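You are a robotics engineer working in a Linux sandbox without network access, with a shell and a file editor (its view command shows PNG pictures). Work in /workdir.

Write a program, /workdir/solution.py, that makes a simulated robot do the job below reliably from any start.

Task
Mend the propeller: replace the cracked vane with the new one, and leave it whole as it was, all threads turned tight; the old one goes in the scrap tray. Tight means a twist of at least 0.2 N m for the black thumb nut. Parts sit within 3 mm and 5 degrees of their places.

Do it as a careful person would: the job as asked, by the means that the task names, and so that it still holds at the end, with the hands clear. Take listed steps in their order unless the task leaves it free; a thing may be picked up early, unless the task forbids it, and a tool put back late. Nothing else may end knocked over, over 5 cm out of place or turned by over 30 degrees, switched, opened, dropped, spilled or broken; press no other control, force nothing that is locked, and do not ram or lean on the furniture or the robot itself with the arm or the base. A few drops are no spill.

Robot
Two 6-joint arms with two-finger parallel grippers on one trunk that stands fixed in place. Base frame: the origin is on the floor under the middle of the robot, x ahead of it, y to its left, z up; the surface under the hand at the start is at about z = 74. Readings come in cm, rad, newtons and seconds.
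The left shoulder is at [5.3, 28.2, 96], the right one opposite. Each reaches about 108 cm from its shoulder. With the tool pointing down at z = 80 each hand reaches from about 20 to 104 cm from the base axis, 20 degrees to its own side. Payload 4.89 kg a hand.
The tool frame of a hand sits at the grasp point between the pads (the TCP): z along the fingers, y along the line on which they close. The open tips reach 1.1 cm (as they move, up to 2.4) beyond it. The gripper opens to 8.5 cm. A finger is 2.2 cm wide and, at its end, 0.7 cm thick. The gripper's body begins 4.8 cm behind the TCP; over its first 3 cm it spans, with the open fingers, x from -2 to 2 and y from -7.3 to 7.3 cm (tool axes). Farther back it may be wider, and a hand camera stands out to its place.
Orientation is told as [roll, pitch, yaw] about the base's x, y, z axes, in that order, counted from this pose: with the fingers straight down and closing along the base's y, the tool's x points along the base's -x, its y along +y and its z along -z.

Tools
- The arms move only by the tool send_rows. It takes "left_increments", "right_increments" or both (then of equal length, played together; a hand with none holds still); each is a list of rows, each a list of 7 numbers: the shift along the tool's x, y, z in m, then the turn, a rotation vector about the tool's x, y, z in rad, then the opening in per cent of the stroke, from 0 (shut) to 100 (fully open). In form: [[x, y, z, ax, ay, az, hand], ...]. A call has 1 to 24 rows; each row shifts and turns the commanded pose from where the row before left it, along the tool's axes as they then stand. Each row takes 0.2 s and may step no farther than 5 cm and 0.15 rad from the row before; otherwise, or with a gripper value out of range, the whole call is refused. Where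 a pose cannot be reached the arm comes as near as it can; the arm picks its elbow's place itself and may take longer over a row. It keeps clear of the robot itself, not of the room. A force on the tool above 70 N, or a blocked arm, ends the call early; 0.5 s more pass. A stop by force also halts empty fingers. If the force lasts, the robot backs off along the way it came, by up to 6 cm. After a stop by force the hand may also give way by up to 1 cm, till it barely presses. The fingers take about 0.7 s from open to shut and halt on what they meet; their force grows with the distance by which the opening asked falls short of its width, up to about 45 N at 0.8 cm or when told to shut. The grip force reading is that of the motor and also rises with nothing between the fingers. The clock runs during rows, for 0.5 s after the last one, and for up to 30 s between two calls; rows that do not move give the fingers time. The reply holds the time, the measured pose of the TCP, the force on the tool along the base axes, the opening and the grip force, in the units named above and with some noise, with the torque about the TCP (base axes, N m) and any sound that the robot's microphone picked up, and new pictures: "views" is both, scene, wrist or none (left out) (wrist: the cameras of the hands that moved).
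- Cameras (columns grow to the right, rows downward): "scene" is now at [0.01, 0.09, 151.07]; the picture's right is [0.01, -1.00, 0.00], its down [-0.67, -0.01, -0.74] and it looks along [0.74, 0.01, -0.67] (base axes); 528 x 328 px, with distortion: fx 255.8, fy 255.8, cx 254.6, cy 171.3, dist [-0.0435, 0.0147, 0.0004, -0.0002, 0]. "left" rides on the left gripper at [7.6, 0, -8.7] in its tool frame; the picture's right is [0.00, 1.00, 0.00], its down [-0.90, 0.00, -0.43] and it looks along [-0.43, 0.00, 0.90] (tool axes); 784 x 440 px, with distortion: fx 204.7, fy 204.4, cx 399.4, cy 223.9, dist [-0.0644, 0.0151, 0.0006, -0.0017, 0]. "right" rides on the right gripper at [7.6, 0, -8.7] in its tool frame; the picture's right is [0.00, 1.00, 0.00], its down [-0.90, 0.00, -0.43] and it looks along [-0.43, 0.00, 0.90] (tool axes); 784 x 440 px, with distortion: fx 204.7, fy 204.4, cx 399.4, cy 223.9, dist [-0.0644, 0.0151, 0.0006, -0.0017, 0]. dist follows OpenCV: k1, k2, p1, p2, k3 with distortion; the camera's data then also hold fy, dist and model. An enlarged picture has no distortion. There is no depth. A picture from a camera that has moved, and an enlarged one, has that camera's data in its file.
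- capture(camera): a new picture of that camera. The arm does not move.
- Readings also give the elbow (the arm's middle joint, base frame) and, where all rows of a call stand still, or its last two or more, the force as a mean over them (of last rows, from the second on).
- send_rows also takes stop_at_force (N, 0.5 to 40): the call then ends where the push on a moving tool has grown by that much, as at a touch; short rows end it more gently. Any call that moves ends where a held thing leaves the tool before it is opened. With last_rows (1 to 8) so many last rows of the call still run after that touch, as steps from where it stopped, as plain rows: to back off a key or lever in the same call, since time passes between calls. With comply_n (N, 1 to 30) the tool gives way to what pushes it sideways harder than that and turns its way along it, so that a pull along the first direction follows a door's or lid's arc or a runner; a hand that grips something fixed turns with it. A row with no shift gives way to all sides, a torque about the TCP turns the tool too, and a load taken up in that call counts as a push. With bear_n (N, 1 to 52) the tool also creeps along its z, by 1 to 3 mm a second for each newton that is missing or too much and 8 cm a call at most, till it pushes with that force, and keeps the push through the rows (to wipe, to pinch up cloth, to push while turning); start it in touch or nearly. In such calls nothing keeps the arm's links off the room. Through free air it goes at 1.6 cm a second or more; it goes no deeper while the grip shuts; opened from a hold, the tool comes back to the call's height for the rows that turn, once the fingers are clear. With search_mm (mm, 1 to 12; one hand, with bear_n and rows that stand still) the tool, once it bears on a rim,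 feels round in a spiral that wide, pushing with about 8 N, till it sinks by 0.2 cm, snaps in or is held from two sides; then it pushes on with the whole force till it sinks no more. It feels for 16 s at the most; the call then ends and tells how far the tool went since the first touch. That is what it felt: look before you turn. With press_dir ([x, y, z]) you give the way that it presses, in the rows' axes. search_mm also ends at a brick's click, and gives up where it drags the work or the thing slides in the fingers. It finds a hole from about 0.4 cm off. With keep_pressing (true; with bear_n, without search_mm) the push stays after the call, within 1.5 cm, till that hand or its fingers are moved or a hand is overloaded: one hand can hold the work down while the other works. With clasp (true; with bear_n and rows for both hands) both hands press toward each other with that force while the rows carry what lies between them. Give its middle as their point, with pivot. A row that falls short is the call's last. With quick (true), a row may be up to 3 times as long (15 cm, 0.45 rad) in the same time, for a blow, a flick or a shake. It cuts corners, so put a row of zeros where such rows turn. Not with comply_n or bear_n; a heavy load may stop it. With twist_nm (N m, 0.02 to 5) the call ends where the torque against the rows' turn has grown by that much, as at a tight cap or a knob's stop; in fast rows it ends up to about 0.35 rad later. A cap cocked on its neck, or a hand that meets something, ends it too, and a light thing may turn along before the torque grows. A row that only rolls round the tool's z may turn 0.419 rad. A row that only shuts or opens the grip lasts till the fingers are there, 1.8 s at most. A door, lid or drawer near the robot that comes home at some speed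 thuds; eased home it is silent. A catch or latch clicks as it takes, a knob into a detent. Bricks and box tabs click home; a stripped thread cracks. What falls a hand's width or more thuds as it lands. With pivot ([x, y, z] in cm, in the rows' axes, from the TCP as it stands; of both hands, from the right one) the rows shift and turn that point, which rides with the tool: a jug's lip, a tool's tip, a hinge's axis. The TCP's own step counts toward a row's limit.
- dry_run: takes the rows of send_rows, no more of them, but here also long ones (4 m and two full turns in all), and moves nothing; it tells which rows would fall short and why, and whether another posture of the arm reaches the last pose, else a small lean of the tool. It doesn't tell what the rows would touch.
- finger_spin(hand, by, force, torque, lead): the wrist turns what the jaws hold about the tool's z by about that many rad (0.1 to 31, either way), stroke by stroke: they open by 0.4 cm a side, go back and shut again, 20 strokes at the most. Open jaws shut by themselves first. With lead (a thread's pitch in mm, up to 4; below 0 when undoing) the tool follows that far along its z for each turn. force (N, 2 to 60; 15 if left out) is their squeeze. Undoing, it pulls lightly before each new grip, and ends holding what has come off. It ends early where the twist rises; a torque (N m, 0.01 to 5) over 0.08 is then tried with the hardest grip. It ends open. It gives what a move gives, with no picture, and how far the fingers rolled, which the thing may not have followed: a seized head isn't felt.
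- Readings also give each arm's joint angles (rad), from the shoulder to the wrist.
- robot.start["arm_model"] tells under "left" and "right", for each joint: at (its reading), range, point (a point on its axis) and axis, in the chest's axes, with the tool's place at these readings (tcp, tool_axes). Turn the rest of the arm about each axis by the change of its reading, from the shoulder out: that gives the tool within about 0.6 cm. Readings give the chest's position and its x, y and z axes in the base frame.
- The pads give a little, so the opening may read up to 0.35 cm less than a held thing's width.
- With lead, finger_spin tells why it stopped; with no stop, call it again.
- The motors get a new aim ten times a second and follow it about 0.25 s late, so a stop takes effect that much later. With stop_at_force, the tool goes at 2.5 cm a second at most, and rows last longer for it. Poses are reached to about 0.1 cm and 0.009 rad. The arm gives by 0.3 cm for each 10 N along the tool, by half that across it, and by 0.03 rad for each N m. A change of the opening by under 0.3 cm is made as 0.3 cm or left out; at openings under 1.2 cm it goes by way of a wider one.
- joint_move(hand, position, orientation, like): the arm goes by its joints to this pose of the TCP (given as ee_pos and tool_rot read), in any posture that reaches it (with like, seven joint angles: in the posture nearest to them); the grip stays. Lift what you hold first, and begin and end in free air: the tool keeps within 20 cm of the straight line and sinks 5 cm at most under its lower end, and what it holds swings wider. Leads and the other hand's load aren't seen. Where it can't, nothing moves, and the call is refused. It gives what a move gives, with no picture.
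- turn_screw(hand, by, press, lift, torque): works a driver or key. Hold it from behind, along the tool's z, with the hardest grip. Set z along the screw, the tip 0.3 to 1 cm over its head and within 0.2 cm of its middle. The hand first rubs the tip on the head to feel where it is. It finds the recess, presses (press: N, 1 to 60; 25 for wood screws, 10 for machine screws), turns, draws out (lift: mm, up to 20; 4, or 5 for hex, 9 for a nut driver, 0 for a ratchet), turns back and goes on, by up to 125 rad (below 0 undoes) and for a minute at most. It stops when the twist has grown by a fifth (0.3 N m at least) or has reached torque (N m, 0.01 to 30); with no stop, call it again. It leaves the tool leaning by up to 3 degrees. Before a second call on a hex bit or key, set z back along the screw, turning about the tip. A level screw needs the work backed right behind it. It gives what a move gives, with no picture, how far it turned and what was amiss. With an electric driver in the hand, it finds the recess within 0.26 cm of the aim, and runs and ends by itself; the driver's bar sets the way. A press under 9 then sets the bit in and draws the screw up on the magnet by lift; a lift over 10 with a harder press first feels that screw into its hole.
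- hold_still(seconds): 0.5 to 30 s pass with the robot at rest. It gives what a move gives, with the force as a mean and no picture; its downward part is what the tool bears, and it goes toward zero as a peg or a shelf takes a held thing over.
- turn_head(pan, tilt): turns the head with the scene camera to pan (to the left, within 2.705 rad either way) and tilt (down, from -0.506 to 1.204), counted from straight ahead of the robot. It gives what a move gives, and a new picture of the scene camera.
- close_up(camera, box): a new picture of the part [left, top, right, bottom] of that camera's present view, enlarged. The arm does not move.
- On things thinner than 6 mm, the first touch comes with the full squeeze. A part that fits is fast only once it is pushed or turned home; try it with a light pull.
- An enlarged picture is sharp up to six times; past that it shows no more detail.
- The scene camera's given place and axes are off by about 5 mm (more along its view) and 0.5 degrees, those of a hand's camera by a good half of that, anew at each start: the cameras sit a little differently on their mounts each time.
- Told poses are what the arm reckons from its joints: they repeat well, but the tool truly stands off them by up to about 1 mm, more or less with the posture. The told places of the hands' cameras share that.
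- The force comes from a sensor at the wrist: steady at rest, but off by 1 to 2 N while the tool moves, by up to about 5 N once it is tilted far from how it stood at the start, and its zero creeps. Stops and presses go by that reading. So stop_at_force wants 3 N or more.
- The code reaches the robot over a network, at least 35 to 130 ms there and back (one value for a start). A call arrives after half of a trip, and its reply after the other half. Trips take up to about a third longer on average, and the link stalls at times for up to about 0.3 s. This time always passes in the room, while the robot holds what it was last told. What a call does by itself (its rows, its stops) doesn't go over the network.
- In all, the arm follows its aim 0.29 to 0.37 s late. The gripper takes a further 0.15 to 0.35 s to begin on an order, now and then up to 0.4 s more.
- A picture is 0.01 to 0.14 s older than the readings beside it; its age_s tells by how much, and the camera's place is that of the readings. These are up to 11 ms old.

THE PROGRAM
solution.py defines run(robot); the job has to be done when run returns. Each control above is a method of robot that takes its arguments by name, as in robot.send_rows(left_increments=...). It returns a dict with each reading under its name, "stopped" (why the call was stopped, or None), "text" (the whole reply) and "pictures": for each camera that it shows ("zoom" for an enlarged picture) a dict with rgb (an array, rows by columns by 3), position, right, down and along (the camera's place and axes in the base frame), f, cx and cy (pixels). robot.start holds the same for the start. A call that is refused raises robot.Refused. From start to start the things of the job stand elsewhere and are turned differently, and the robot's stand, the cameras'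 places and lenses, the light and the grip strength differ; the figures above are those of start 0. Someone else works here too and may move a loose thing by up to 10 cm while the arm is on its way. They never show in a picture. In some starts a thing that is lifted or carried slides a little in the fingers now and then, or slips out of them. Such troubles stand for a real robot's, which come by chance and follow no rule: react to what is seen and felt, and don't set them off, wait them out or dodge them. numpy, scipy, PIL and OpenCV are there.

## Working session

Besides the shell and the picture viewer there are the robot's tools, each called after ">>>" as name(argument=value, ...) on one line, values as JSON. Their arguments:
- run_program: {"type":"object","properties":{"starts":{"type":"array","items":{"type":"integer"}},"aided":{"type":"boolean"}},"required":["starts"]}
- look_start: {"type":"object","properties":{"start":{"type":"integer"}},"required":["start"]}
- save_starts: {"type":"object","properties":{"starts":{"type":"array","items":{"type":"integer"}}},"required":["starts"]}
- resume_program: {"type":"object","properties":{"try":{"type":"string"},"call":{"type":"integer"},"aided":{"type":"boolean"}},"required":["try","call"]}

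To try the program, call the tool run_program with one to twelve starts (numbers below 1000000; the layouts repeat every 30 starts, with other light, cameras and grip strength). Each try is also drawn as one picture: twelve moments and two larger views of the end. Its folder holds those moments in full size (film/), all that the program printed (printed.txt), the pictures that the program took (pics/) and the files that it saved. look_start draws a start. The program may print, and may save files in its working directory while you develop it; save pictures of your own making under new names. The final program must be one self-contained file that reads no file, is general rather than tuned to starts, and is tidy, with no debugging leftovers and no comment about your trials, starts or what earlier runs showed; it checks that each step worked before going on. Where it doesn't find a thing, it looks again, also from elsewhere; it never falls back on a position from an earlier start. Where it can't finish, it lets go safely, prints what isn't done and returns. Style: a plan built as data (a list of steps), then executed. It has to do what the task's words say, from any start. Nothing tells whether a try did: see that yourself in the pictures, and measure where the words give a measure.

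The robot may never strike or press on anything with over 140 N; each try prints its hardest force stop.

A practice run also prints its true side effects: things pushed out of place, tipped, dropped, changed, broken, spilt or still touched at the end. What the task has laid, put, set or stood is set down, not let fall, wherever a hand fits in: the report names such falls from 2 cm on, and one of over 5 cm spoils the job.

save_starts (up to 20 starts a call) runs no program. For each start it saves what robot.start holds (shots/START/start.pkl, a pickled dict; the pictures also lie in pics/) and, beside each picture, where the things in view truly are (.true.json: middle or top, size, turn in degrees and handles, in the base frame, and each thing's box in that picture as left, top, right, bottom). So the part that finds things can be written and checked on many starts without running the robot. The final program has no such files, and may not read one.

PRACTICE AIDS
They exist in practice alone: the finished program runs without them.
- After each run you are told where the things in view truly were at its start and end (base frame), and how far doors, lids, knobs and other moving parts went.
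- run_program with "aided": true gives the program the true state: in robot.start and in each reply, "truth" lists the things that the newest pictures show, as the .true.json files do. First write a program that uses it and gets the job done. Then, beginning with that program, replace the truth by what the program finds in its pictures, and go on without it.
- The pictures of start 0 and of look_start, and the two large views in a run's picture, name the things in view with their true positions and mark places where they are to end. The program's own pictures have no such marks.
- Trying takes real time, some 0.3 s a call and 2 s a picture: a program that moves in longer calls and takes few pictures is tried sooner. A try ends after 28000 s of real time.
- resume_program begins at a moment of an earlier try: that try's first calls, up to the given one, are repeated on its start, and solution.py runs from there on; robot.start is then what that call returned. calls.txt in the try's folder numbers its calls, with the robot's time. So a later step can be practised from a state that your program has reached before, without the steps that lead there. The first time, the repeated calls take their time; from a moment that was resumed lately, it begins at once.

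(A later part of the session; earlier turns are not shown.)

```bash
cd /workdir && sed -n 1,560p src/e_job.py
```

```text
# ------------------------------------------------------------------------- job

HOVER = BENCH + 9.2             # the fingertips clear everything on the propeller
OVER_STUDS = BENCH + STUD_TOP + 0.35
NUT_GRIP = NUT_HEIGHT + 1.62    # from the nut's foot up to the tool, the fingertips staying above the boss
NUT_GAP, BOSS_GAP, NECK_GAP, BLADE_GAP, FINGER_PLAY = 3.4, 3.9, 1.8, 7.0, 0.8
STROKE = 5.8
STROKE_RISE = THREAD_PITCH * STROKE / (2 * math.pi)
STEADY_LEAN = -0.56
NUTS = range(3)
TIGHT, LEAST_TIGHT = 0.33, 0.25     # N m, both well over the 0.2 that is asked


def bench_map(views):
    return Plan(views, (80, 0), (35, 75), BENCH, 2.0)


class Job:
    def __init__(self, robot):
        self.body = Body(robot)
        self.arms = (self.body.right, self.body.left)
        self.propeller, self.tray = Propeller(), Tray()
        self.new_vane, self.old_vane = Vane("new vane"), Vane("cracked vane")
        self.plate, self.loose_nuts = Plate(), []
        self.worker = self.helper = self.home = self.holder = self.bench = self.steadied = None
        self.scrapped = self.upset = False
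        self.rounds, self.vain_holds = 0, []

    # .................................................................. finding

    def spot(self, thing, views, near, distance, ground="green or blue"):
        """Look for the thing on a map made of the views; tell whether it is there."""
        if thing is not self.propeller and thing.pose is not None:
            for view in views:
                view.screen([grown(points, 0.5) for points, colour in self.surroundings(thing)
                             if colour not in ("red", "blue")])
        plan = Plan(views, near, np.minimum(distance + 17, (40, 80)), BENCH + thing.middle[2] * 0.8, thing.map_scale)
        allowed = plan.within(near, distance) & (plan.within(self.arms[0].shoulder, 108)
                                                 | plan.within(self.arms[1].shoulder, 108))
        if thing is self.new_vane and thing.socketed and self.propeller.pose is not None:
            plan.hide(plan.within(self.propeller.centre, PROPELLER_RADIUS + 1.5))
        score, frame = plan.match(thing.patches(), thing.yaws, allowed, ground, thing.fringe)
        if score > 0.4:
            thing.spotted(frame)
        return score > 0.4

    def overview(self, arm, point, side=0.0):
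        """A pose from which the camera looks down on the point and all around it."""
        outward = bearing(arm.shoulder, point)
        distance = min(apart(arm.shoulder, point) - 5, 88)
        where = apply(pose(*arm.shoulder[:2], BENCH + 22, outward), [distance, side, 0])
        return tool(where, outward, -0.3)

    def search(self, arm, thing):
        """Find a thing that is not where it was, from here and then from elsewhere."""
        near = thing.centre
        if self.spot(thing, [arm.view()], near, 14):
            return
        for side, distance in ((0, 16), (-12, 25), (12, 35)):
            arm.lift(HOVER)
            arm.move(self.overview(arm, near, side))
            if self.spot(thing, [arm.view()], near, distance):
                return
        raise Trouble(f"the {thing.name} is nowhere to be seen")

    def sight(self, arm, thing):
        """Measure the thing from where the arm stands; tell whether it was about where expected."""
        frame = thing.refine(arm.look(thing.centre, thing.radius))
        if frame is not None:
            thing.pose = frame
        return frame is not None

    def approach(self, arm, thing, hover, gap=None):
        """Go to hover() and measure the thing from there, following it if it has been moved."""
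        first = thing.pose
        self.make_way(arm)
        arm.asked_gap = gap or arm.asked_gap
        for _ in range(5):
            self.carry(arm, hover())
            if not self.sight(arm, thing):
                self.search(arm, thing)
            elif arm.miss(hover()) < 1.5:
                if thing is self.propeller:
                    self.review_home(first)
                return
        raise Trouble(f"the {thing.name} could not be measured")

    def review_home(self, expected):
        """The propeller belongs where someone else has put it, but not where a mishap has left it."""
        if not self.upset and apart(place(expected), place(self.propeller.pose)) > 2.5:
            self.home = self.propeller.pose @ inverse(expected) @ self.home
        self.upset = False

    def survey(self):
        start = self.body.robot.start["pictures"]
        views = [View(start[arm.side], screens=self.body.screens()) for arm in self.arms]
        missing = [self.propeller, self.tray, self.new_vane]
        for ahead, aside in ((80, 20), (88, 38), (72, 15)):
            for arm in self.arms:
                arm.move(tool([ahead, math.copysign(aside, arm.shoulder[1]), BENCH + 27], 0, -0.1))
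            views += [arm.view() for arm in self.arms]
            missing = [thing for thing in missing if not self.spot(thing, views, (85, 0), 65)]
            if not missing:
                break
            views = views[-2:]
        if missing:
            raise Trouble("not found: " + ", ".join(thing.name for thing in missing))
        for thing in (self.tray, self.new_vane):
            frame = thing.refine(max(views, key=lambda view: view.sharpness(thing.centre)))
            thing.pose = thing.pose if frame is None else frame
        self.holder = pose(*place(self.new_vane.pose)[:2], BENCH, heading(self.new_vane.pose))
        self.bench = bench = bench_map(views)
        bench.colour["open"] = (closed(bench.colour["green"], 3) | bench.within(self.new_vane.centre, 11)
                                | bench.within(self.propeller.centre, PROPELLER_RADIUS + 4))
        self.worker = min(self.arms, key=lambda arm: apart(arm.shoulder, self.propeller.centre))
        self.helper = self.body.other(self.worker)

    def retire(self, arm):
        """Take an empty hand up and out of the other's way."""
        side = math.copysign(1, arm.shoulder[1])
        aside = arm.upright([56, side * max(52.0, side * self.propeller.centre[1] + 38)], BENCH + 24)
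        if arm.miss(aside) > 5:
            arm.lift(HOVER + 3)
            arm.move(aside)

    def make_way(self, arm):
        if self.steadied is None:
            self.retire(self.body.other(arm))

    def crack_shares(self, arm):
        shares = [None] * 6
        for side in (0, -10, 10):
            if None in shares:
                arm.move(self.overview(arm, self.propeller.centre, side))
            for k in range(6):
                if shares[k] is None:
                    vane = self.propeller.pose @ slot_pose(k)
                    shares[k] = crack_share(arm.look(apply(vane, [8, 0, 1]), 6), vane)
        if None in shares:
            raise Trouble("not every blade could be seen")
        return np.array(shares)

    def study_propeller(self):
        """Tell which way the nuts stand and which vane is cracked."""
        arm, propeller = self.worker, self.propeller
        self.make_way(arm)
        arm.move(self.overview(arm, propeller.centre))
        view, trials = arm.look(propeller.centre, 11), []
        for propeller.first_stud in (SIXTH / 2, -SIXTH / 2):
            result = fit([view], propeller.parts(), propeller.pose, LEVEL, (1.2, 0.6, 0.3))
            trials.append((result.share, propeller.first_stud, result.pose))
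        share, propeller.first_stud, frame = max(trials, key=lambda trial: trial[0])
        if share < 0.6:
            self.search(arm, propeller)
            raise Trouble("the propeller does not look as expected")
        propeller.pose = frame
        shares = self.crack_shares(arm)
        cracked = int(shares.argmax())
        if shares[cracked] < max(0.004, 3 * np.sort(shares)[-2]):
            raise Trouble("no single vane stands out as cracked")
        propeller.pose = self.home = frame @ pose(yaw=cracked * SIXTH)
        propeller.first_stud -= cracked * SIXTH

    def calibrate(self, role):
        """Learn how a hand's camera truly sits by viewing the propeller from several sides."""
        arm, propeller = getattr(self, role), self.propeller

        def vantage(turn, higher=0.0):
            short = max(0.0, apart(arm.shoulder, propeller.centre) - 88)
            point = apply(pose(*propeller.centre, bearing(propeller.centre, arm.shoulder)), [short, 0, 0])
            return arm.upright(point, HOVER + higher + 0.3 * short, turn)

        self.approach(arm, propeller, lambda: vantage(-1.7), FULL_GAP)
        views = []
        for turn, higher in ((-1.7, 0), (0, 4), (1.7, 0)):
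            arm.move(vantage(turn, higher))
            views.append(arm.look(propeller.centre, propeller.radius))
        reaches = (1.8, 1.2, 0.7, 0.35, 0.18, 0.1)
        result = fit(views, propeller.parts(), propeller.pose, LEVEL, reaches, calibrate=True)
        if result.share < 0.6:
            raise Trouble(f"the views of the {arm.side} camera do not agree")
        arm.correction, propeller.pose = result.correction, result.pose

    # ................................................................. carrying

    def room_on_bench(self, arm):
        """A layer of the bench's map that tells how far each place is from anything but what the arm holds."""
        plan, now = self.bench, bench_map([arm.view()])
        others = [(self.propeller.centre, PROPELLER_RADIUS + 1)]
        others += [(apply(thing.pose, middle), radius - 1.0) for thing in self.loose_things()
                   if thing is not arm.cargo for middle, radius in thing.claims()]
        bare = plan.depth(closed(plan.colour["green"] & (now.colour["green"] | ~now.seen), 3))
        return np.min([bare, self.tray.distance(plan.points)] + [plan.distance(at) - size for at, size in others], 0)

    def free_spots(self, arm, room):
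        """Places for what the arm holds; first those that are roomy, near, far from the edge and have a clear way."""
        plan, radius, start = self.bench, arm.cargo.footprint, place(at_height(arm.pose, BENCH))
        inland, reach = plan.depth(closed(plan.colour["green"], 71)), plan.distance(arm.shoulder)
        way = start + np.linspace(0.3, 1, 12)[:, None, None, None] * (plan.points - start)
        beside = np.minimum(self.tray.distance(way), np.linalg.norm(way - apply(self.holder, [5, 0, 0]), axis=-1) - 6)
        cost = plan.distance(start) + 6 * np.maximum(0, radius + 2.5 - room) + 3 * np.maximum(0, 13 - inland)
        cost += np.maximum(0, reach - 84) + 15 * self.near_helper(plan.points) + 20 * (beside.min(0) < 0.3 * radius)
        cost[(room < min(size for _, size in arm.cargo.claims())) | (reach > 98)] = np.inf
        while np.isfinite(cost.min()):
            spot = plan.points[np.unravel_index(cost.argmin(), cost.shape)].copy()
            cost[plan.within(spot, 2)] = np.inf
            yield spot

    def headroom(self, points):
        """How far the points have to rise to clear whatever may stand under them."""
        shadow = cv2.convexHull(points[:, :2].astype(np.float32))
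        tops = [top for at, radius, top in self.propeller.peaks()
                if cv2.pointPolygonTest(shadow, (float(at[0]), float(at[1])), True) > -radius - 1.0]
        return max([BENCH + TRAY_RIM] + tops) + 0.35 - points[:, 2].min()

    def carry(self, arm, goal):
        """Take the hand to the goal; what it holds is kept as low as the things in between allow."""
        if arm.cargo is None or apart(place(arm.pose), place(goal)) + 6 * abs(wrap(tool_yaw(goal) - arm.yaw)) < 1.5:
            arm.move(goal, step=1.5 if arm.cargo else 4.0)
            return
        points = np.r_[apply(arm.held, arm.cargo.points()), hand_bodies(arm.gap)[1], hand_bodies(arm.gap)[4]]
        arm.lift(arm.pose[2, 3] + self.headroom(apply(arm.pose, points)), step=0.4)
        poses = arm.path([goal], 1.5)
        heights = np.array([frame[2, 3] + self.headroom(apply(frame, points)) for frame in poses])
        heights[[0, -1]] = np.maximum(heights[[0, -1]], [poses[0][2, 3], goal[2, 3]])
        index = np.arange(len(poses))
        heights = np.max(heights - 0.7 * np.maximum(abs(index[:, None] - index) - 1, 0), axis=1)
        arm.travel(poses[:1] + [at_height(frame, z) for frame, z in zip(poses, heights)])
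        if arm.miss(goal) > 0.2:
            arm.move(goal, step=1.0)

    def set_down(self, arm, frame):
        """Lower what is held until it rests at about this pose, and let go."""
        thing, target = arm.cargo, arm.carrying(frame)
        self.carry(arm, raised(target, 0.8))
        if not arm.feel(raised(target, -0.8)):
            raise Trouble(f"nothing was felt under the {thing.name}")
        thing.dropped(arm.cargo_pose)
        arm.open(arm.gap + 1.5)
        arm.lift(HOVER)

    def taker(self, thing):
        """The arm that has to bring the thing to its place."""
        if isinstance(thing, Vane):
            goal = self.tray.centre if thing is self.old_vane else place(self.holder)
            return min(self.arms, key=lambda arm: apart(arm.shoulder, goal))
        return self.worker

    def within_reach(self, thing, frame):
        """Whether the thing's taker gets at it if it lies flat under this pose."""
        arm, flat = self.taker(thing), pose(*place(frame)[:2], BENCH, heading(frame))
        hold = pinch(flat @ LYING) if isinstance(thing, Vane) else arm.upright(place(flat), BENCH + 4)
        return arm.reaches(hold, raised(hold, 10), spare=0.3)

    def park(self, arm):
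        """Set what is held down on a free part of the bench, as nearly upright as the hand allows."""
        thing, taker, room = arm.cargo, self.taker(arm.cargo), self.room_on_bench(arm)
        for spot in self.free_spots(arm, room):
            if not taker.reaches(taker.upright(spot, HOVER + 8)):
                continue
            swing = arm.azimuth(spot) - arm.azimuth(place(arm.pose))
            for turn in sorted(wrap(ROUND), key=abs):
                frame = pose(yaw=arm.yaw + swing + turn) @ levelled(arm.held) @ arm.held
                points = apply(frame, thing.points())
                frame = pose(*(spot - [*(points.min(0) + points.max(0))[:2] / 2, points[:, 2].min()])) @ frame
                hold = arm.carrying(frame)
                if (all(self.bench.at(room, apply(frame, middle)) > size - 0.3 for middle, size in thing.claims())
                        and arm.reaches(hold, raised(hold, 6), spare=0.15) and self.within_reach(thing, frame)):
                    if self.near_helper(spot):
                        self.unsteady()
                    return self.set_down(arm, frame)
        raise Trouble("there is no free place on the bench")

    # ............................................................ things astray

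    def loose_things(self):
        plate = [] if self.propeller.plate_on else [self.plate]
        old_vane = [] if self.old_vane.socketed else [self.old_vane]
        new_vane = [] if self.scrapped and 0 in self.propeller.vanes else [self.new_vane]
        return plate + old_vane + new_vane + self.loose_nuts
< truncated lines 283-287 >
...ly(self.holder, box((-1.0, 2.4), (-3.0, 3.0), (0, 2.2)))
        return [body for other in others if other is not thing for body in other.bodies()] + [(holder, "blue")]

    def obstacles(self, thing):
        near = [points for points, _ in self.surroundings(thing) if apart(points.mean(0), thing.centre) < 26]
        return surface(near + [box((0, 1), (0, 1), (0, 1))], 0.25)

    def views_round(self, arm, point, radius):
        """Slanting views of a point from three sides, not the same ones each time."""
        views, sweep = [], math.copysign((1.9, 1.6, 2.3)[self.rounds % 3], wrap(arm.yaw - arm.azimuth(point)))
        self.rounds += 1
        arm.lift(HOVER + 2)
        for turn in (sweep, 0, -sweep):
            frame = tool([point[0], point[1], BENCH + 2], arm.azimuth(point) + turn, -0.2) @ pose(z=-9)
            arm.move(arm.drawn_in(frame), gap=FULL_GAP)
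            views.append(arm.look(point, radius))
        return views

    def check_propeller(self, arm):
        """Measure the propeller from here, also if it has been shifted; if it is hidden, its last pose stands."""
        propeller, known = self.propeller, self.propeller.pose
        if not self.sight(arm, propeller) and self.spot(propeller, [arm.view()], propeller.centre, 25):
            frame = propeller.refine(arm.look(propeller.centre, PROPELLER_RADIUS))
            propeller.pose = known if frame is None else frame

    def make_out(self, arm, thing, radius, distance):
        """Look at the thing's last place from three sides; tell how much of its outline was found near there."""
        views = self.views_round(arm, thing.centre, radius)
        if apart(thing.centre, self.propeller.centre) < PROPELLER_RADIUS + radius:
            self.check_propeller(arm)
        result = thing.find(views, self.surroundings(thing), self.bench, distance)
        if result is None:
            return 0.0
        thing.pose = result.pose
        return result.share

    def locate(self, arm, thing):
        """Measure where and how a thing lies that may have fallen, tipped or been moved; tell whether it is plain."""
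        self.make_way(arm)
        if not self.make_out(arm, thing, 14, 12):
            self.search(arm, thing)
        share = self.make_out(arm, thing, thing.radius + 1.5, 2.5)
        if not share:
            self.search(arm, thing)
            share = self.make_out(arm, thing, thing.radius + 1.5, 2.5)
        if not share:
            raise Trouble(f"how the {thing.name} lies could not be made out")
        return share > thing.plain_share

    def in_tray(self, vane):
        points = apply(vane.pose, vane.points())
        return self.tray.distance(points).max() < 0.5 and points[:, 2].max() < BENCH + TRAY_RIM + 1.5

    def lies_ready(self, thing):
        """Whether the thing lies flat, with room around it, where its taker gets at it."""
        outline = apply(thing.pose, surface([part.points for part in thing.parts()], 0.5))
        room = cKDTree(self.obstacles(thing)[:, :2]).query(outline[:, :2])[0].min()
        return thing.lies_flat() and room > thing.elbow_room and self.within_reach(thing, thing.pose)

    def best_grip(self, arm, thing, obstacles):
        """The (grip, room) with much room for the fingers that sets the thing most nearly upright."""
        options, obstacles = [], obstacles[np.linalg.norm(obstacles - thing.centre, axis=1) < thing.radius + 9]
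        for grip in thing.grips():
            hold, held = grip.hold, inverse(grip.square) @ thing.pose
            if np.allclose(levelled(inverse(hold))[2], hold[2] * [1, 1, 1, 0], atol=0.01):
                room = min(0.6, clearance(hold, grip.width + FINGER_PLAY, obstacles))
                cost = 3 * tilt(levelled(held) @ held) + tilt(hold @ FINGERS_DOWN) + grip.drawback - 3 * room
                cost += 0.1 * abs(wrap(tool_yaw(hold) - arm.yaw)) + 50 * max(0.0, thing.least_room - room) ** 0.5
                cost += 4 * sum(np.allclose(hold, tried, atol=0.4) for tried in self.vain_holds)
                options.append((cost, grip, room))
        for _, grip, room in sorted(options, key=lambda option: option[0]):
            if room > thing.least_room - 0.4 and arm.reaches(grip.hold, grip.hold @ pose(z=-4), raised(grip.hold, 8)):
                return grip, room
        return None, -math.inf

    def slip_out(self, arm):
        """Draw what is held by the shortest way out from under the blades that reach over it."""
        points = apply(arm.cargo_pose, arm.cargo.points())
        if points[:, 2].mean() < BENCH + 1.6:
            way_up = half_spaces(np.r_[points + 0.4 * UP, points + 9 * UP])
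            blades = surface([body for body, _ in self.propeller.bodies()], 0.4)
            blades = blades[outside(blades, way_up) < 9]
            for pull, yaw in itertools.product(np.arange(0, 9, 0.5), ROUND):
                away = pose(yaw=yaw)[:3, 0]
                if np.all(outside(blades - pull * away, way_up) > 0):
                    if pull:
                        arm.move(pose(*(pull + 0.3) * away + 0.08 * UP) @ arm.pose, step=0.3)
                    return

    def unhook_plate(self, arm):
        """Tip a plate that lies across the studs level about the highest, so that none stays wedged in a hole."""
        middle, normal = apply(arm.cargo_pose, PLATE_THICK / 2 * UP), arm.cargo_pose[:3, 2]
        studs = [self.propeller.stud_place(k) for k in NUTS]
        crossings = [stud + (middle - stud) @ normal / normal[2] * UP for stud in studs]
        pivots = [at for at in crossings if np.linalg.norm(at - middle) < HUB_RADIUS and at[2] < OVER_STUDS + 0.5]
        if pivots:
            pivot = pose(*max(pivots, key=lambda at: at[2]))
            turn = np.cross(normal, UP) / np.sinc(tilt(arm.cargo_pose) / math.pi)
            arm.move(*(pivot @ twist(np.r_[0, 0, 0, share * turn]) @ inverse(pivot) @ arm.pose for share in (0.5, 1)),
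                     step=0.3)

    def try_weight(self, arm, empty, height):
        """Lift what is held; put it back and let go if more than its own weight comes with it."""
        thing, low = arm.cargo, arm.pose
        arm.move(raised(low, height), step=0.3)
        if arm.load() - empty > thing.heaviest:
            arm.feel(low, step=0.2)
            arm.open(arm.gap + 0.9)
            raise Trouble(f"the {thing.name} does not come free")

    def uncover(self, thing):
        """Slide the propeller a little way off a thing that lies against it or partly under it; tell whether it was."""
        propeller, options = self.propeller, []
        if apply(thing.pose, thing.points())[:, 2].min() > BENCH + 1.0:
            return False
        body = surface([points for points, _ in propeller.bodies()], 0.5)
        others = [thing, self.tray] + [other for other in self.loose_things() if not other.astray]
        others = cKDTree(surface([points for other in others for points, _ in other.bodies()], 0.4))
        least = min(others.query(body)[0].min(), 0.4) - 0.15
        for length, yaw in itertools.product((0.0, 1.8, 2.6, 3.4), ROUND):
            shift = length * pose(yaw=yaw)[:3, 0]
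            goal = propeller.centre + shift
            if length == 0 or (apart(goal, place(self.home)) < 4.5 and apart(goal, self.worker.shoulder) < 91
                               and min(others.query(body + share * shift)[0].min() for share in (0.3, 0.6, 1)) > least):
                room = np.hypot(*(body + shift - thing.centre)[:, :2].T).min()
                options.append((min(room, thing.footprint) - 0.15 * length, shift))
        shift = max(options, key=lambda option: option[0])[1]
        if shift.any():
            propeller.dragged = True
            self.drag(shift)
        return shift.any()

    def rescue(self, arm, thing):
        """Pick a thing up as it lies and park it."""
        obstacles = self.obstacles(thing)
        grip, room = self.best_grip(arm, thing, obstacles)
        if room < thing.least_room:
            arm, (grip, room) = max(((able, self.best_grip(able, thing, obstacles)) for able in self.arms),
                                    key=lambda choice: choice[1][1])
        if room < thing.least_room and self.uncover(thing):
            return
        if grip is None:
            raise Trouble(f"the {thing.name} cannot be gripped where it lies")
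        hold, width = grip.hold, grip.width
        self.vain_holds.append(hold)
        self.make_way(arm)
        arm.move(at_height(hold @ pose(z=-4), max(HOVER + 2, hold[2, 3] + 4)), gap=width + FINGER_PLAY)
        arm.move(hold @ pose(z=-4), hold @ pose(z=-2.2), step=1.0)
        arm.settle(hold @ pose(z=-2.2), 0.08)
        empty = arm.load()
        if arm.feel(hold, force=3.0) and arm.miss(hold) > 0.3:
            raise Trouble(f"the fingers met something on their way to the {thing.name}")
        arm.grip(width)
        thing.pose = hold @ inverse(grip.square) @ thing.pose
        arm.take(thing)
        self.upset = True
        self.slip_out(arm)
        if thing is self.plate:
            self.unhook_plate(arm)
        self.try_weight(arm, empty, 0.6)
        self.vain_holds.clear()
        arm.move(raised(arm.pose, 1.5), step=0.3)
        self.park(arm)

    def gather(self):
        """See to it that everything astray lies ready to be picked up again."""
        for thing in self.loose_things():
            for _ in range(6):
                if not thing.astray:
                    break
                self.unsteady()
                arm = self.taker(thing)
                if not arm.reaches(arm.upright(thing.centre, HOVER + 4)):
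                    arm = min(self.arms, key=lambda able: apart(able.shoulder, thing.centre))
                plain = self.locate(arm, thing)
                if thing is self.old_vane and self.in_tray(thing):
                    self.scrapped, thing.astray = True, False
                elif not plain:
                    self.uncover(thing)
                elif self.lies_ready(thing):
                    thing.dropped(thing.pose)
                    thing.astray = False
                else:
                    self.rescue(arm, thing)
            if thing.astray:
                raise Trouble(f"the {thing.name} could not be laid ready")

    # ................................................................ steadying

    def radial_turn(self, k):
        """The turn of the working hand over stud k at which the fingers close along the plate's rim."""
        stud = self.propeller.stud_place(k)
        return wrap(2 * (bearing(self.propeller.centre, stud) - self.worker.azimuth(stud))) / 2

    def drag(self, shift, turn=0.0):
        """Slide the propeller over the bench by the stud, or its nut, that goes ahead."""
        arm, propeller = self.worker, self.propeller
        self.unsteady()
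        studs = [k for k in NUTS if arm.reaches(*(arm.upright(propeller.stud_place(k) + way, HOVER + 1.0)
                                                  for way in (0, shift)))]
        if not studs:
            raise Trouble("the propeller is out of reach")
        k = max(studs, key=lambda k: propeller.stud_place(k) @ shift)
        arm.lift(HOVER + 2)
        self.over_stud(k, self.radial_turn(k))
        rise = propeller.nut_rise.get(k)
        top = STUD_TOP if rise is None else NUT_SEAT + rise + NUT_HEIGHT
        hold = arm.upright(propeller.stud_place(k), BENCH + top + NUT_GRIP - NUT_HEIGHT, self.radial_turn(k))
        if arm.feel(hold, force=6, step=0.4):
            raise Trouble(f"a finger came down on something at stud {k + 1}")
        arm.grip(STUD_WIDTH if rise is None else NUT_WIDTH, slack=0.4)
        self.slide_hub(pose(*shift) @ propeller.pose @ pose(yaw=0.0 if rise is None else turn))
        arm.open(NUT_GAP)
        arm.lift(HOVER)
        self.over_stud(k, self.radial_turn(k))

    def draw_nearer(self):
        """Slide the propeller toward the working arm if a nut lies at the end of its reach."""
        arm, propeller = self.worker, self.propeller
        for _ in range(4):
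            studs = [propeller.stud_place(k) for k in NUTS]
            if all(arm.reaches(arm.upright(stud, HOVER + 1.0)) for stud in studs):
                return
            pull = max(apart(arm.shoulder, stud) for stud in studs) - 89.8
            shift = pull * pose(yaw=bearing(propeller.centre, arm.shoulder))[:3, 0]
            self.drag(shift)
            self.home = pose(*shift) @ self.home
        raise Trouble("the far nut stays out of reach")

    def bring_home(self):
        """Slide the propeller back if the work has shifted it."""
        for _ in range(4):
            shift = place(self.home) - place(self.propeller.pose)
            turn = wrap(heading(self.home) - heading(self.propeller.pose))
            if np.linalg.norm(shift) < 1.3 and (abs(turn) < 0.25 or len(self.propeller.nut_rise) < 3):
                return
            self.drag(shift, turn)
        raise Trouble("the propeller could not be slid back")

    def steady(self):
        """Put the helping hand's fingers astride a blade, so that the propeller cannot spin."""
        arm, propeller = self.helper, self.propeller
        self.unsteady()
        choices = []
        for k in range(6):
            line = propeller.pose @ pose(yaw=k * SIXTH)
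            height = finger_length(BLADE_GAP) * math.cos(STEADY_LEAN) - 1.1 * math.sin(STEADY_LEAN)
            hold = tool(apply(line, [13.3, 0, height]), heading(line) + math.pi, STEADY_LEAN)
            turn = wrap(heading(line) - bearing(propeller.centre, arm.shoulder))
            cost = abs(turn + math.copysign(0.2, arm.shoulder[1])) + 0.5 * (k == 0)
            under = apply(line, [[13.3, -4, 0], [13.3, 4, 0], [24, 0, 0], [27, 0, 0]])
            cost += 1.0 * (self.tray.distance(under).min() < 3.5)
            cost += 0.5 * any(apart(nut.centre, point) < 4 for nut in self.loose_nuts for point in under)
            if abs(turn) < 1.4 and arm.reaches(hold, raised(hold, 7)):
                choices.append((cost, line, hold))
        if not choices:
            raise Trouble("the helping hand reaches no blade")
        _, line, hold = min(choices, key=lambda choice: choice[0])
        arm.move(raised(hold, 9), raised(hold, 4.5), gap=BLADE_GAP)
        arm.settle(raised(hold, 4.5), 0.12)
        arm.feel(raised(hold, -0.3), step=0.2)
        self.steadied = line
        if arm.pose[2, 3] > hold[2, 3] + 0.4:
            self.unsteady()
            self.over_stud(0, 0.0)
            raise Trouble("the helping hand did not get astride the blade")

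    def near_helper(self, points):
        """Whether the working hand would, at these places, meet or cross the arm that holds a blade."""
        if self.steadied is None:
            return False
        line = apply(inverse(self.steadied), points)
        across = (points[..., 1] - self.steadied[1, 3]) * np.sign(self.helper.shoulder[1])
        return (np.hypot(np.minimum(line[..., 0] - 13, 0), line[..., 1]) < 21) | (across > 0)
```

```bash
cd /workdir && sed -n 560,1064p src/e_job.py
```

```text
        return (np.hypot(np.minimum(line[..., 0] - 13, 0), line[..., 1]) < 21) | (across > 0)

    def unsteady(self):
        if self.steadied is not None:
            worker, hub = self.worker, self.propeller.centre
            if self.near_helper(place(worker.pose)) and apart(place(worker.pose), hub) > 8:
                self.carry(worker, worker.drawn_in(worker.upright(hub, HOVER + 1)))
            self.helper.lift(BENCH + 11, step=1.0)
            self.steadied = None
            self.retire(self.helper)

    def keep_steady(self):
        """Renew the helping hand's hold if the propeller is no longer in it."""
        if self.steadied is not None:
            blades = [apply(self.propeller.pose @ pose(yaw=k * SIXTH), [13.3, 0, 0]) for k in range(6)]
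            if min(apart(blade, apply(self.steadied, [13.3, 0, 0])) for blade in blades) < 2.0:
                return False
        self.steady()
        return True

    # ..................................................................... nuts

    def nut_hold(self, k, turn):
        propeller = self.propeller
        foot = BENCH + NUT_SEAT + max(0.0, propeller.nut_rise[k])
        return self.worker.upright(propeller.stud_place(k), foot + NUT_GRIP, turn)

    def over_stud(self, k, turn):
        arm, propeller = self.worker, self.propeller
        self.approach(arm, propeller, lambda: arm.upright(propeller.stud_place(k), HOVER, turn), NUT_GAP)

    def measure_nut(self, k):
        """How far nut k stands above its seat; None if there is no nut on that stud."""
        propeller = self.propeller
        seat = propeller.pose @ propeller.stud(k, NUT_SEAT)
        view = self.worker.look(apply(seat, [0, 0, 1.5]), 3.0)
        expected = raised(seat, propeller.nut_rise.get(k, THREAD_LENGTH))
        result = fit([view], nut_parts(), expected, (0.03, 0.03, 1, 0, 0, 0))
        return result.pose[2, 3] - seat[2, 3] if result.share > 0.55 else None

    def take_hold_of_nut(self, k, turn):
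        """Bring the open fingers down round nut k, the propeller being held."""
        self.over_stud(k, turn)
        if self.keep_steady():
            self.over_stud(k, turn)
        rise = self.measure_nut(k)
        if rise is None:
            raise Trouble(f"there is no nut on stud {k + 1}")
        self.propeller.nut_rise[k] = rise
        hold = self.nut_hold(k, turn)
        self.worker.settle(raised(hold, 1.5), 0.08)
        if self.worker.feel(hold, force=6, step=0.4):
            raise Trouble("a finger came down on the nut")
        self.worker.settle(hold, 0.08, tries=3)

    def stroke(self, direction, rise, **options):
        arm = self.worker
        stopped = arm.roll(direction * min(STROKE, arm.room_to_roll(direction)), 0.0, rise, **options)
        if abs(arm.gap - NUT_WIDTH) > 0.3:
            raise Trouble("the nut is not between the fingers")
        return stopped

    def wind_back(self, k, direction):
        arm = self.worker
        rise = self.nut_hold(k, 0.0)[2, 3] - arm.pose[2, 3]
        arm.roll(-direction * arm.room_to_roll(-direction), NUT_GAP, float(np.clip(rise, -0.25, 0.25)))

    def take_off_nut(self, k):
        arm, propeller = self.worker, self.propeller
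        if k not in propeller.nut_rise:
            return
        self.take_hold_of_nut(k, -STROKE / 2)
        empty = arm.load()
        for _ in range(14):
            self.stroke(-1, 0.4 * STROKE_RISE)
            propeller.nut_rise[k] += STROKE_RISE
            if propeller.nut_rise[k] > THREAD_LENGTH + 0.02:
                propeller.nut_rise[k] = THREAD_LENGTH
                low = arm.pose
                arm.move(raised(low, 0.45), step=0.15)
                if arm.load() - empty < 1.5:
                    break
                arm.move(low, step=0.15)
            self.wind_back(k, -1)
        else:
            raise Trouble(f"nut {k + 1} does not come off its thread")
        del propeller.nut_rise[k]
        propeller.clamped = bool(propeller.nut_rise)
        nut = Nut(pose(*place(raised(arm.pose, -NUT_GRIP)), arm.yaw))
        self.loose_nuts.append(nut)
        arm.take(nut)
        self.park(arm)
        self.approach(arm, nut, lambda: arm.upright(nut.centre, HOVER, 2.0))
        nut.astray = False

    def pick_nut(self, nut, turn):
        arm, nut.astray = self.worker, True
        if self.near_helper(nut.centre):
            self.unsteady()
        self.approach(arm, nut, lambda: arm.upright(nut.centre, HOVER - 1.5, turn), NUT_GAP + 0.4)
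        hold = arm.upright(nut.centre, BENCH + NUT_GRIP - 0.15, turn)
        arm.move(raised(hold, 1.5))
        arm.settle(raised(hold, 1.5), 0.06)
        if arm.feel(hold, force=6, step=0.4):
            raise Trouble("a finger came down on the nut")
        arm.grip(NUT_WIDTH)
        nut.pose = pose(*place(arm.pose)[:2], BENCH, arm.yaw)
        arm.take(nut)

    def gauge_nut(self):
        """See how the held nut sits in the fingers."""
        arm, middle = self.worker, pose(z=1.8)
        view = arm.look(apply(arm.cargo_pose, [0, 0, 1.2]), 2.5, at_cargo=True)
        result = fit([view], moved(nut_parts(), inverse(middle)), arm.cargo_pose @ middle,
                     (0.3, 0.02, 0.15, 0.005, 0.04, 0), (0.6, 0.3, 0.12))
        if result.share < 0.55:
            raise Trouble("the nut does not sit in the fingers as it should")
        arm.held = inverse(arm.pose) @ result.pose @ inverse(middle)

    def work_in(self, arm, target, slack, search):
        """Lower a held part over the studs to the target, feeling round for them if it meets their tops."""
        arm.feel(raised(target, -0.1), step=0.12)
        for _ in range(2):
            if arm.pose[2, 3] > target[2, 3] + slack:
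                arm.send([STILL] * 3, bear_n=6, search_mm=search)
        return arm.pose[2, 3] < target[2, 3] + slack

    def put_on_nut(self, k):
        arm, propeller = self.worker, self.propeller
        if k in propeller.nut_rise:
            return
        nut = min(self.loose_nuts, key=lambda loose: apart(loose.centre, propeller.centre))
        stud = propeller.stud_place(k)
        turn = float(np.clip(wrap(bearing(propeller.centre, stud) - arm.azimuth(stud)), -2.4, 2.4))

        def over(z):
            return arm.carrying(pose(*propeller.stud_place(k)[:2], z, arm.azimuth(stud) + turn))

        self.pick_nut(nut, turn)
        self.approach(arm, propeller, lambda: over(OVER_STUDS + 0.1))
        self.gauge_nut()
        arm.settle(over(OVER_STUDS), 0.05)
        if not self.work_in(arm, over(BENCH + NUT_SEAT + THREAD_LENGTH), 0.35, 4):
            raise Trouble(f"the nut did not go onto stud {k + 1}")
        nut.pose = arm.cargo_pose
        arm.open(NUT_GAP)
        arm.lift(HOVER)
        self.sight(arm, propeller)
        rise = self.measure_nut(k)
        if rise is None or rise > THREAD_LENGTH + 0.4:
            raise Trouble(f"the nut does not sit on stud {k + 1}")
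        self.loose_nuts.remove(nut)
        propeller.nut_rise[k] = THREAD_LENGTH

    def run_down_nut(self, k):
        """Spin nut k down until it meets the plate."""
        propeller = self.propeller
        for _ in range(3):
            self.take_hold_of_nut(k, STROKE / 2)
            for _ in range(math.ceil(propeller.nut_rise[k] / STROKE_RISE) + 2):
                stopped = self.stroke(1, -STROKE_RISE, twist_nm=0.12)
                propeller.nut_rise[k] = max(0.0, propeller.nut_rise[k] - STROKE_RISE)
                if stopped:
                    break
                self.wind_back(k, 1)
            self.worker.open(NUT_GAP)
            self.worker.lift(HOVER)
            propeller.clamped = True
            self.sight(self.worker, propeller)
            rise = self.measure_nut(k)
            if stopped and rise is not None and rise < 0.2:
                return
        raise Trouble(f"nut {k + 1} does not run down to the plate")

    def tighten_nut(self, k):
        """Turn nut k in small steps until the wrist feels the twist that is wanted."""
        arm = self.worker
        self.take_hold_of_nut(k, 2.4)
        zero = []
        for _ in range(3):
            self.body.call("hold_still", seconds=0.5)
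            zero.append(arm.reading("ft_torque")[2])
        arm.grip(NUT_WIDTH)
        twists = [0.0]
        while arm.room_to_roll(1) > 0.4:
            arm.roll(0.3 if twists[-1] < 0.17 and len(twists) > 1 else 0.14, 0.0, pace=0.07)
            twists.append(float(arm.reading("ft_torque")[2] - np.mean(zero)))
            slipping = len(twists) > 8 and np.median(twists[-8:]) > LEAST_TIGHT
            if min(twists[-2:]) > TIGHT - 0.04 and twists[-1] > TIGHT or slipping:
                break
        arm.open(NUT_GAP)
        arm.lift(HOVER)
        if np.median(twists[-3:]) < LEAST_TIGHT and min(twists[-2:]) < LEAST_TIGHT:
            raise Trouble(f"nut {k + 1} is not tight yet")
        print(f"nut {k + 1} took {max(twists):.2f} N m")

    # .................................................................... plate

    def boss_hold(self, plate, above=0.0):
        """The tool pose on the boss with two holes in sight and the last joint nearest its middle."""
        arm, centre = self.worker, place(plate)
        turn = min((wrap(heading(plate @ stud_pose(k)) - arm.azimuth(centre)) for k in range(3)), key=abs)
        return arm.upright(centre, centre[2] + BOSS_GRIP + above, turn)

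    def take_boss(self, plate):
        arm = self.worker
        hold = self.boss_hold(plate)
        arm.move(raised(hold, 1.8))
        arm.settle(raised(hold, 1.8), 0.07)
        if arm.feel(hold, force=6, step=0.4):
            raise Trouble("a finger came down on the boss")
        arm.grip(BOSS_WIDTH)

    def turn_for_vane(self):
        """The least turn of the propeller that lets the hands at the slot; if it can be, one that reaches the tray."""
        for wanted in ([arm for arm in self.arms if self.rest_in_tray(arm, 0.0)[1] is not None], self.arms):
            for turn in sorted(np.radians(np.arange(-60, 61, 2)), key=abs):
                slots = [self.propeller.pose @ pose(yaw=turn + play) @ slot_pose(0, True) for play in (-0.06, 0, 0.06)]
                able = [arm for arm in self.arms if all(map(arm.can_pinch, slots))]
                if self.body.right in able and any(arm in able for arm in wanted):
                    return turn
        raise Trouble("the vane's slot is out of reach")

    def slide_hub(self, goal):
        """Slide the propeller, of which the working hand has hold, to another pose on the bench."""
        arm = self.worker
        arm.move(goal @ inverse(self.propeller.pose) @ arm.pose, step=0.4)
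        self.propeller.pose = goal

    def take_off_plate(self):
        arm, propeller = self.worker, self.propeller
        if not propeller.plate_on:
            return
        self.approach(arm, propeller, lambda: at_height(self.boss_hold(propeller.pose @ propeller.seat()), HOVER),
                      BOSS_GAP)
        turn = self.turn_for_vane()
        empty = arm.load()
        self.take_boss(propeller.pose @ propeller.seat())
        if turn:
            self.slide_hub(propeller.pose @ pose(yaw=turn))
            arm.roll(math.copysign(0.015, turn), 0.0)
        self.plate.pose = propeller.pose @ propeller.seat()
        arm.take(self.plate)
        propeller.plate_on = False
        self.try_weight(arm, empty, OVER_STUDS + BOSS_GRIP - arm.pose[2, 3])
        self.park(arm)
        self.approach(arm, self.plate, lambda: at_height(self.boss_hold(self.plate.pose), HOVER))
        self.plate.astray = False

    def put_on_plate(self):
        arm, propeller, plate = self.worker, self.propeller, self.plate
        if propeller.plate_on:
            return
        self.approach(arm, propeller, lambda: at_height(self.boss_hold(propeller.pose @ propeller.seat()), HOVER),
                      FULL_GAP)
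        plate.astray = True
        self.approach(arm, plate, lambda: at_height(self.boss_hold(plate.pose), HOVER), BOSS_GAP)
        self.take_boss(plate.pose)
        plate.pose = plate.pose @ pose(yaw=2 * SIXTH * round(wrap(arm.yaw - heading(plate.pose)) / (2 * SIXTH)))
        arm.take(plate)

        def over(z):
            seat = propeller.pose @ propeller.seat()
            return arm.carrying(pose(*place(seat)[:2], z, tool_yaw(self.boss_hold(seat))))

        measured = propeller.pose
        self.approach(arm, propeller, lambda: over(OVER_STUDS + 0.1))
        if apart(place(measured), place(propeller.pose)) < 0.4:
            propeller.pose = measured
        view = arm.look(apply(arm.cargo_pose, plate.middle), plate.radius, at_cargo=True)
        result = fit([view], plate.parts(), arm.cargo_pose, (0.4, 0.2, 0.2, 0.01, 0.04, 0.04))
        if result.share < 0.55:
            raise Trouble("the plate does not sit in the fingers as it should")
        arm.held = inverse(arm.pose) @ result.pose
        arm.settle(over(OVER_STUDS), 0.05)
        if not self.work_in(arm, over(BENCH + PLATE_SEAT), 0.35, 3):
            raise Trouble("the plate did not go onto the studs")
        propeller.plate_on, arm.cargo = True, None
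        off = inverse(self.home) @ propeller.pose
        if abs(heading(off)) > 0.08 or np.linalg.norm(place(off)) > 1.0:
            self.slide_hub(self.home)
        arm.open(BOSS_GAP)
        arm.lift(HOVER)

    # .................................................................... vanes

    def pick_vane(self, arm, vane):
        """Pinch the vane's neck and draw it up."""
        vane.astray = not vane.socketed
        self.approach(arm, vane, lambda: pinch(vane.pose, 3.5), NECK_GAP)
        hold = pinch(vane.pose)
        arm.move(pinch(vane.pose, 1.1), step=1.5)
        arm.settle(pinch(vane.pose, 1.1), 0.06)
        if arm.feel(hold, force=3.0, step=0.08) and arm.pose[2, 3] > hold[2, 3] + 0.2:
            raise Trouble("a finger came down on the vane")
        arm.grip(NECK_WIDTH)
        found = vane.pose, vane.socketed, vane.astray
        try:
            arm.take(vane)
            arm.move(raised(arm.pose, 0.9), step=0.2)
        except Lost:
            vane.pose, vane.socketed, vane.astray = found
            raise
        vane.socketed = False
        if vane is self.old_vane:
            self.propeller.vanes.discard(0)
        arm.move(raised(arm.pose, 1.3), step=0.3)
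        self.gauge_vane(arm)

    def gauge_vane(self, arm):
        """See from its root how the held vane sits in the fingers."""
        neck = pose(x=3.1, z=1.35)
        grip = arm.held @ neck
        square = pose(grip[0, 3], 0, grip[2, 3], pitch=math.atan2(-grip[2, 0], grip[0, 0]))
        view = arm.look(apply(arm.cargo_pose, [1, 0, ROOT_HEIGHT]), 2.5, at_cargo=True)
        result = fit([view], moved(vane_parts()[:2], inverse(neck)), arm.pose @ square,
                     (0.3, 0.05, 0, 0, 0, 0.02), (0.6, 0.3, 0.12, 0.06))
        if result.share < 0.55:
            raise Trouble("the vane does not sit in the fingers as it should")
        arm.held = inverse(arm.pose) @ result.pose @ inverse(neck)

    def rest_in_tray(self, arm, wrist):
        """A pose of a vane on the tray's floor that the arm reaches with little turning of its last joint."""
        options = []
        for x, y, yaw, end in itertools.product((0, -1.2, 1.2), (0, -1.5, 1.5), (0, -0.4, 0.4), (0, math.pi)):
            rest = self.tray.pose @ pose(x, y, TRAY_FLOOR + 0.35, yaw + end) @ pose(x=-6.2)
            hold = pinch(rest)
            if self.tray.distance(apply(rest, self.old_vane.points())).max() < -1.5 \
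                    and arm.reaches(raised(hold, 4.5), hold, spare=0.15):
                options.append((abs(arm.solve(hold)[0][5] - wrist) + math.hypot(x, y) + 2 * abs(yaw), rest))
        return min(options, key=lambda option: option[0], default=(None, None))

    def scrap_old_vane(self):
        propeller, vane = self.propeller, self.old_vane
        for _ in range(2):
            if self.scrapped:
                return
            if vane.socketed:
                vane.pose = propeller.pose @ slot_pose(0, loose=True)
            costs = {arm: self.rest_in_tray(arm, arm.solve(pinch(vane.pose))[0][5])[0]
                     for arm in self.arms if arm.can_pinch(vane.pose)}
            if not costs:
                raise Trouble("no hand reaches the cracked vane")
            arm = min(costs, key=lambda able: math.inf if costs[able] is None else costs[able])
            if vane.socketed:
                self.approach(arm, propeller, lambda: raised(pinch(propeller.pose @ slot_pose(0)), 4.5), NECK_GAP)
                vane.pose = propeller.pose @ slot_pose(0, loose=True)
            self.pick_vane(arm, vane)
            if costs[arm] is not None:
                return self.lay_in_tray(arm)
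            self.park(arm)
        raise Trouble("the cracked vane could not be brought to the tray")

    def lay_in_tray(self, arm):
        vane = self.old_vane

        def rest():
            frame = self.rest_in_tray(arm, arm.reading("joint angles")[6])[1]
            if frame is None:
                raise Trouble("the tray is out of reach")
            return frame

        self.approach(arm, self.tray, lambda: arm.carrying(at_height(rest(), BENCH + TRAY_RIM + 0.8)))
        frame = rest()
        self.carry(arm, at_height(arm.carrying(frame), arm.pose[2, 3]))
        if arm.feel(raised(arm.carrying(frame), 0.8), step=0.3):
            raise Trouble("the cracked vane met something on its way into the tray")
        self.set_down(arm, frame)
        self.approach(arm, self.tray, lambda: self.overview(arm, self.tray.centre))
        if not (self.spot(vane, [arm.view()], self.tray.centre, 10, "red") and self.in_tray(vane)):
            raise Trouble("the cracked vane is not seen in the tray")
        self.scrapped, vane.astray = True, False

    def fit_new_vane(self):
        arm, propeller, vane = self.body.right, self.propeller, self.new_vane
        if 0 in propeller.vanes:
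            return
        self.make_way(arm)
        arm.lift(HOVER + 2)
        arm.move(raised(pinch(vane.pose), 8))
        self.pick_vane(arm, vane)

        def over(z):
            return arm.carrying(at_height(propeller.pose @ slot_pose(0) @ pose(x=0.09), z))

        self.approach(arm, propeller, lambda: over(OVER_STUDS + 0.4))
        self.gauge_vane(arm)
        for _ in range(3):
            self.approach(arm, propeller, lambda: over(BENCH + HUB_TOP + 0.6))
            self.gauge_vane(arm)
            arm.settle(over(BENCH + HUB_TOP + 0.3), 0.04)
            arm.feel(over(BENCH + ROOT_FLOOR - 0.05), force=3.0, step=0.08)
            if arm.wiggle_down(over(BENCH + ROOT_FLOOR + 0.25)[2, 3]):
                break
        else:
            raise Trouble("the root did not go into its slot")
        arm.open(NECK_GAP)
        arm.move(raised(arm.pose, 3.5), step=1.0)
        vane.pose, vane.socketed = propeller.pose @ slot_pose(0, loose=True), True
        seated = apply(vane.pose, [1, 0, ROOT_HEIGHT])
        if not self.sight(arm, vane) or np.linalg.norm(apply(vane.pose, [1, 0, ROOT_HEIGHT]) - seated) > 0.35:
            vane.socketed = False
            raise Trouble("the new vane does not sit in its slot")
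        propeller.vanes.add(0)
        vane.astray = False
        arm.lift(HOVER + 2)

    # ................................................................... ending

    def inspect(self):
        arm, propeller = self.worker, self.propeller
        self.approach(arm, propeller, lambda: arm.upright(propeller.centre, HOVER), FULL_GAP)
        if self.crack_shares(arm).max() > 0.004:
            raise Trouble("a blade still shows a crack")

    def clear_hands(self):
        self.steadied = None
        for arm in self.arms:
            arm.lift(HOVER + 3, step=1.0)
        for arm in self.arms:
            self.retire(arm)

    def let_go(self):
        """Set down whatever is held, then open the hands and raise them."""
        for arm in self.arms:
            if arm is self.helper and self.steadied is not None:
                continue
            if arm.cargo:
                try:
                    self.park(arm)
                except Trouble as trouble:
                    print(f"setting down: {trouble}")
            if arm.cargo:
                arm.feel(at_height(arm.pose, BENCH + 2.5), step=0.25)
                arm.cargo.dropped(arm.cargo_pose)
            if arm.asked_gap == 0:
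                arm.open(arm.gap + 1.0)
            arm.lift(HOVER, step=1.0)

    def recover(self):
        self.upset = True
        self.let_go()
        self.gather()
        if self.propeller.dragged:
            self.bring_home()
            self.propeller.dragged = False
        if self.worker is not None and self.worker.correction is not None:
            self.draw_nearer()


# ------------------------------------------------------------------------ plan

Step = namedtuple("Step", "title action arguments", defaults=[()])
PLAN = [
    Step("find the propeller, the new vane and the tray", Job.survey),
    Step("find the cracked vane", Job.study_propeller),
    Step("check the helping hand's camera", Job.calibrate, ("helper",)),
    Step("check the working hand's camera", Job.calibrate, ("worker",)),
    Step("bring the nuts within reach", Job.draw_nearer),
    *[Step(f"take off nut {k + 1}", Job.take_off_nut, (k,)) for k in NUTS],
    Step("release the propeller", Job.unsteady),
    Step("take off the clamp plate", Job.take_off_plate),
    Step("put the cracked vane in the scrap tray", Job.scrap_old_vane),
    Step("fit the new vane", Job.fit_new_vane),
    Step("put the clamp plate back", Job.put_on_plate),
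    *[step for k in NUTS for step in (Step(f"put nut {k + 1} on its stud", Job.put_on_nut, (k,)),
                                      Step(f"run nut {k + 1} down", Job.run_down_nut, (k,)))],
    Step("bring the propeller back to its place", Job.bring_home),
    *[Step(f"tighten nut {k + 1}", Job.tighten_nut, (k,)) for k in NUTS],
    *[Step(f"check that nut {k + 1} is still tight", Job.tighten_nut, (k,)) for k in NUTS],
    Step("release the propeller", Job.unsteady),
    Step("look the propeller over", Job.inspect),
    Step("take the hands clear", Job.clear_hands),
]
GIVING_UP = [Step("let go", Job.let_go), Step("take the hands clear", Job.clear_hands)]
RETRIES = 7


def attempt(job, step):
    try:
        step.action(job, *step.arguments)
    except Trouble as trouble:
        print(f"{step.title}: {trouble}")
    except (ValueError, StopIteration, QhullError, cv2.error) as error:
        print(f"{step.title}: a measurement made no sense ({error!r})")
    else:
        return True
    return False


def carry_out(job, step):
    """Do a step; where it goes wrong, put things in order and try again."""
    recovery = Step(step.title, Job.recover)
    return attempt(job, step) or any(attempt(job, recovery) and attempt(job, step) for _ in range(RETRIES))


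def run(robot):
    job = Job(robot)
    for index, step in enumerate(PLAN):
        if not carry_out(job, step):
            for last in GIVING_UP:
                attempt(job, last)
            print("Not done: " + "; ".join(left.title for left in PLAN[index:]))
            return
        print(f"done: {step.title}")
```

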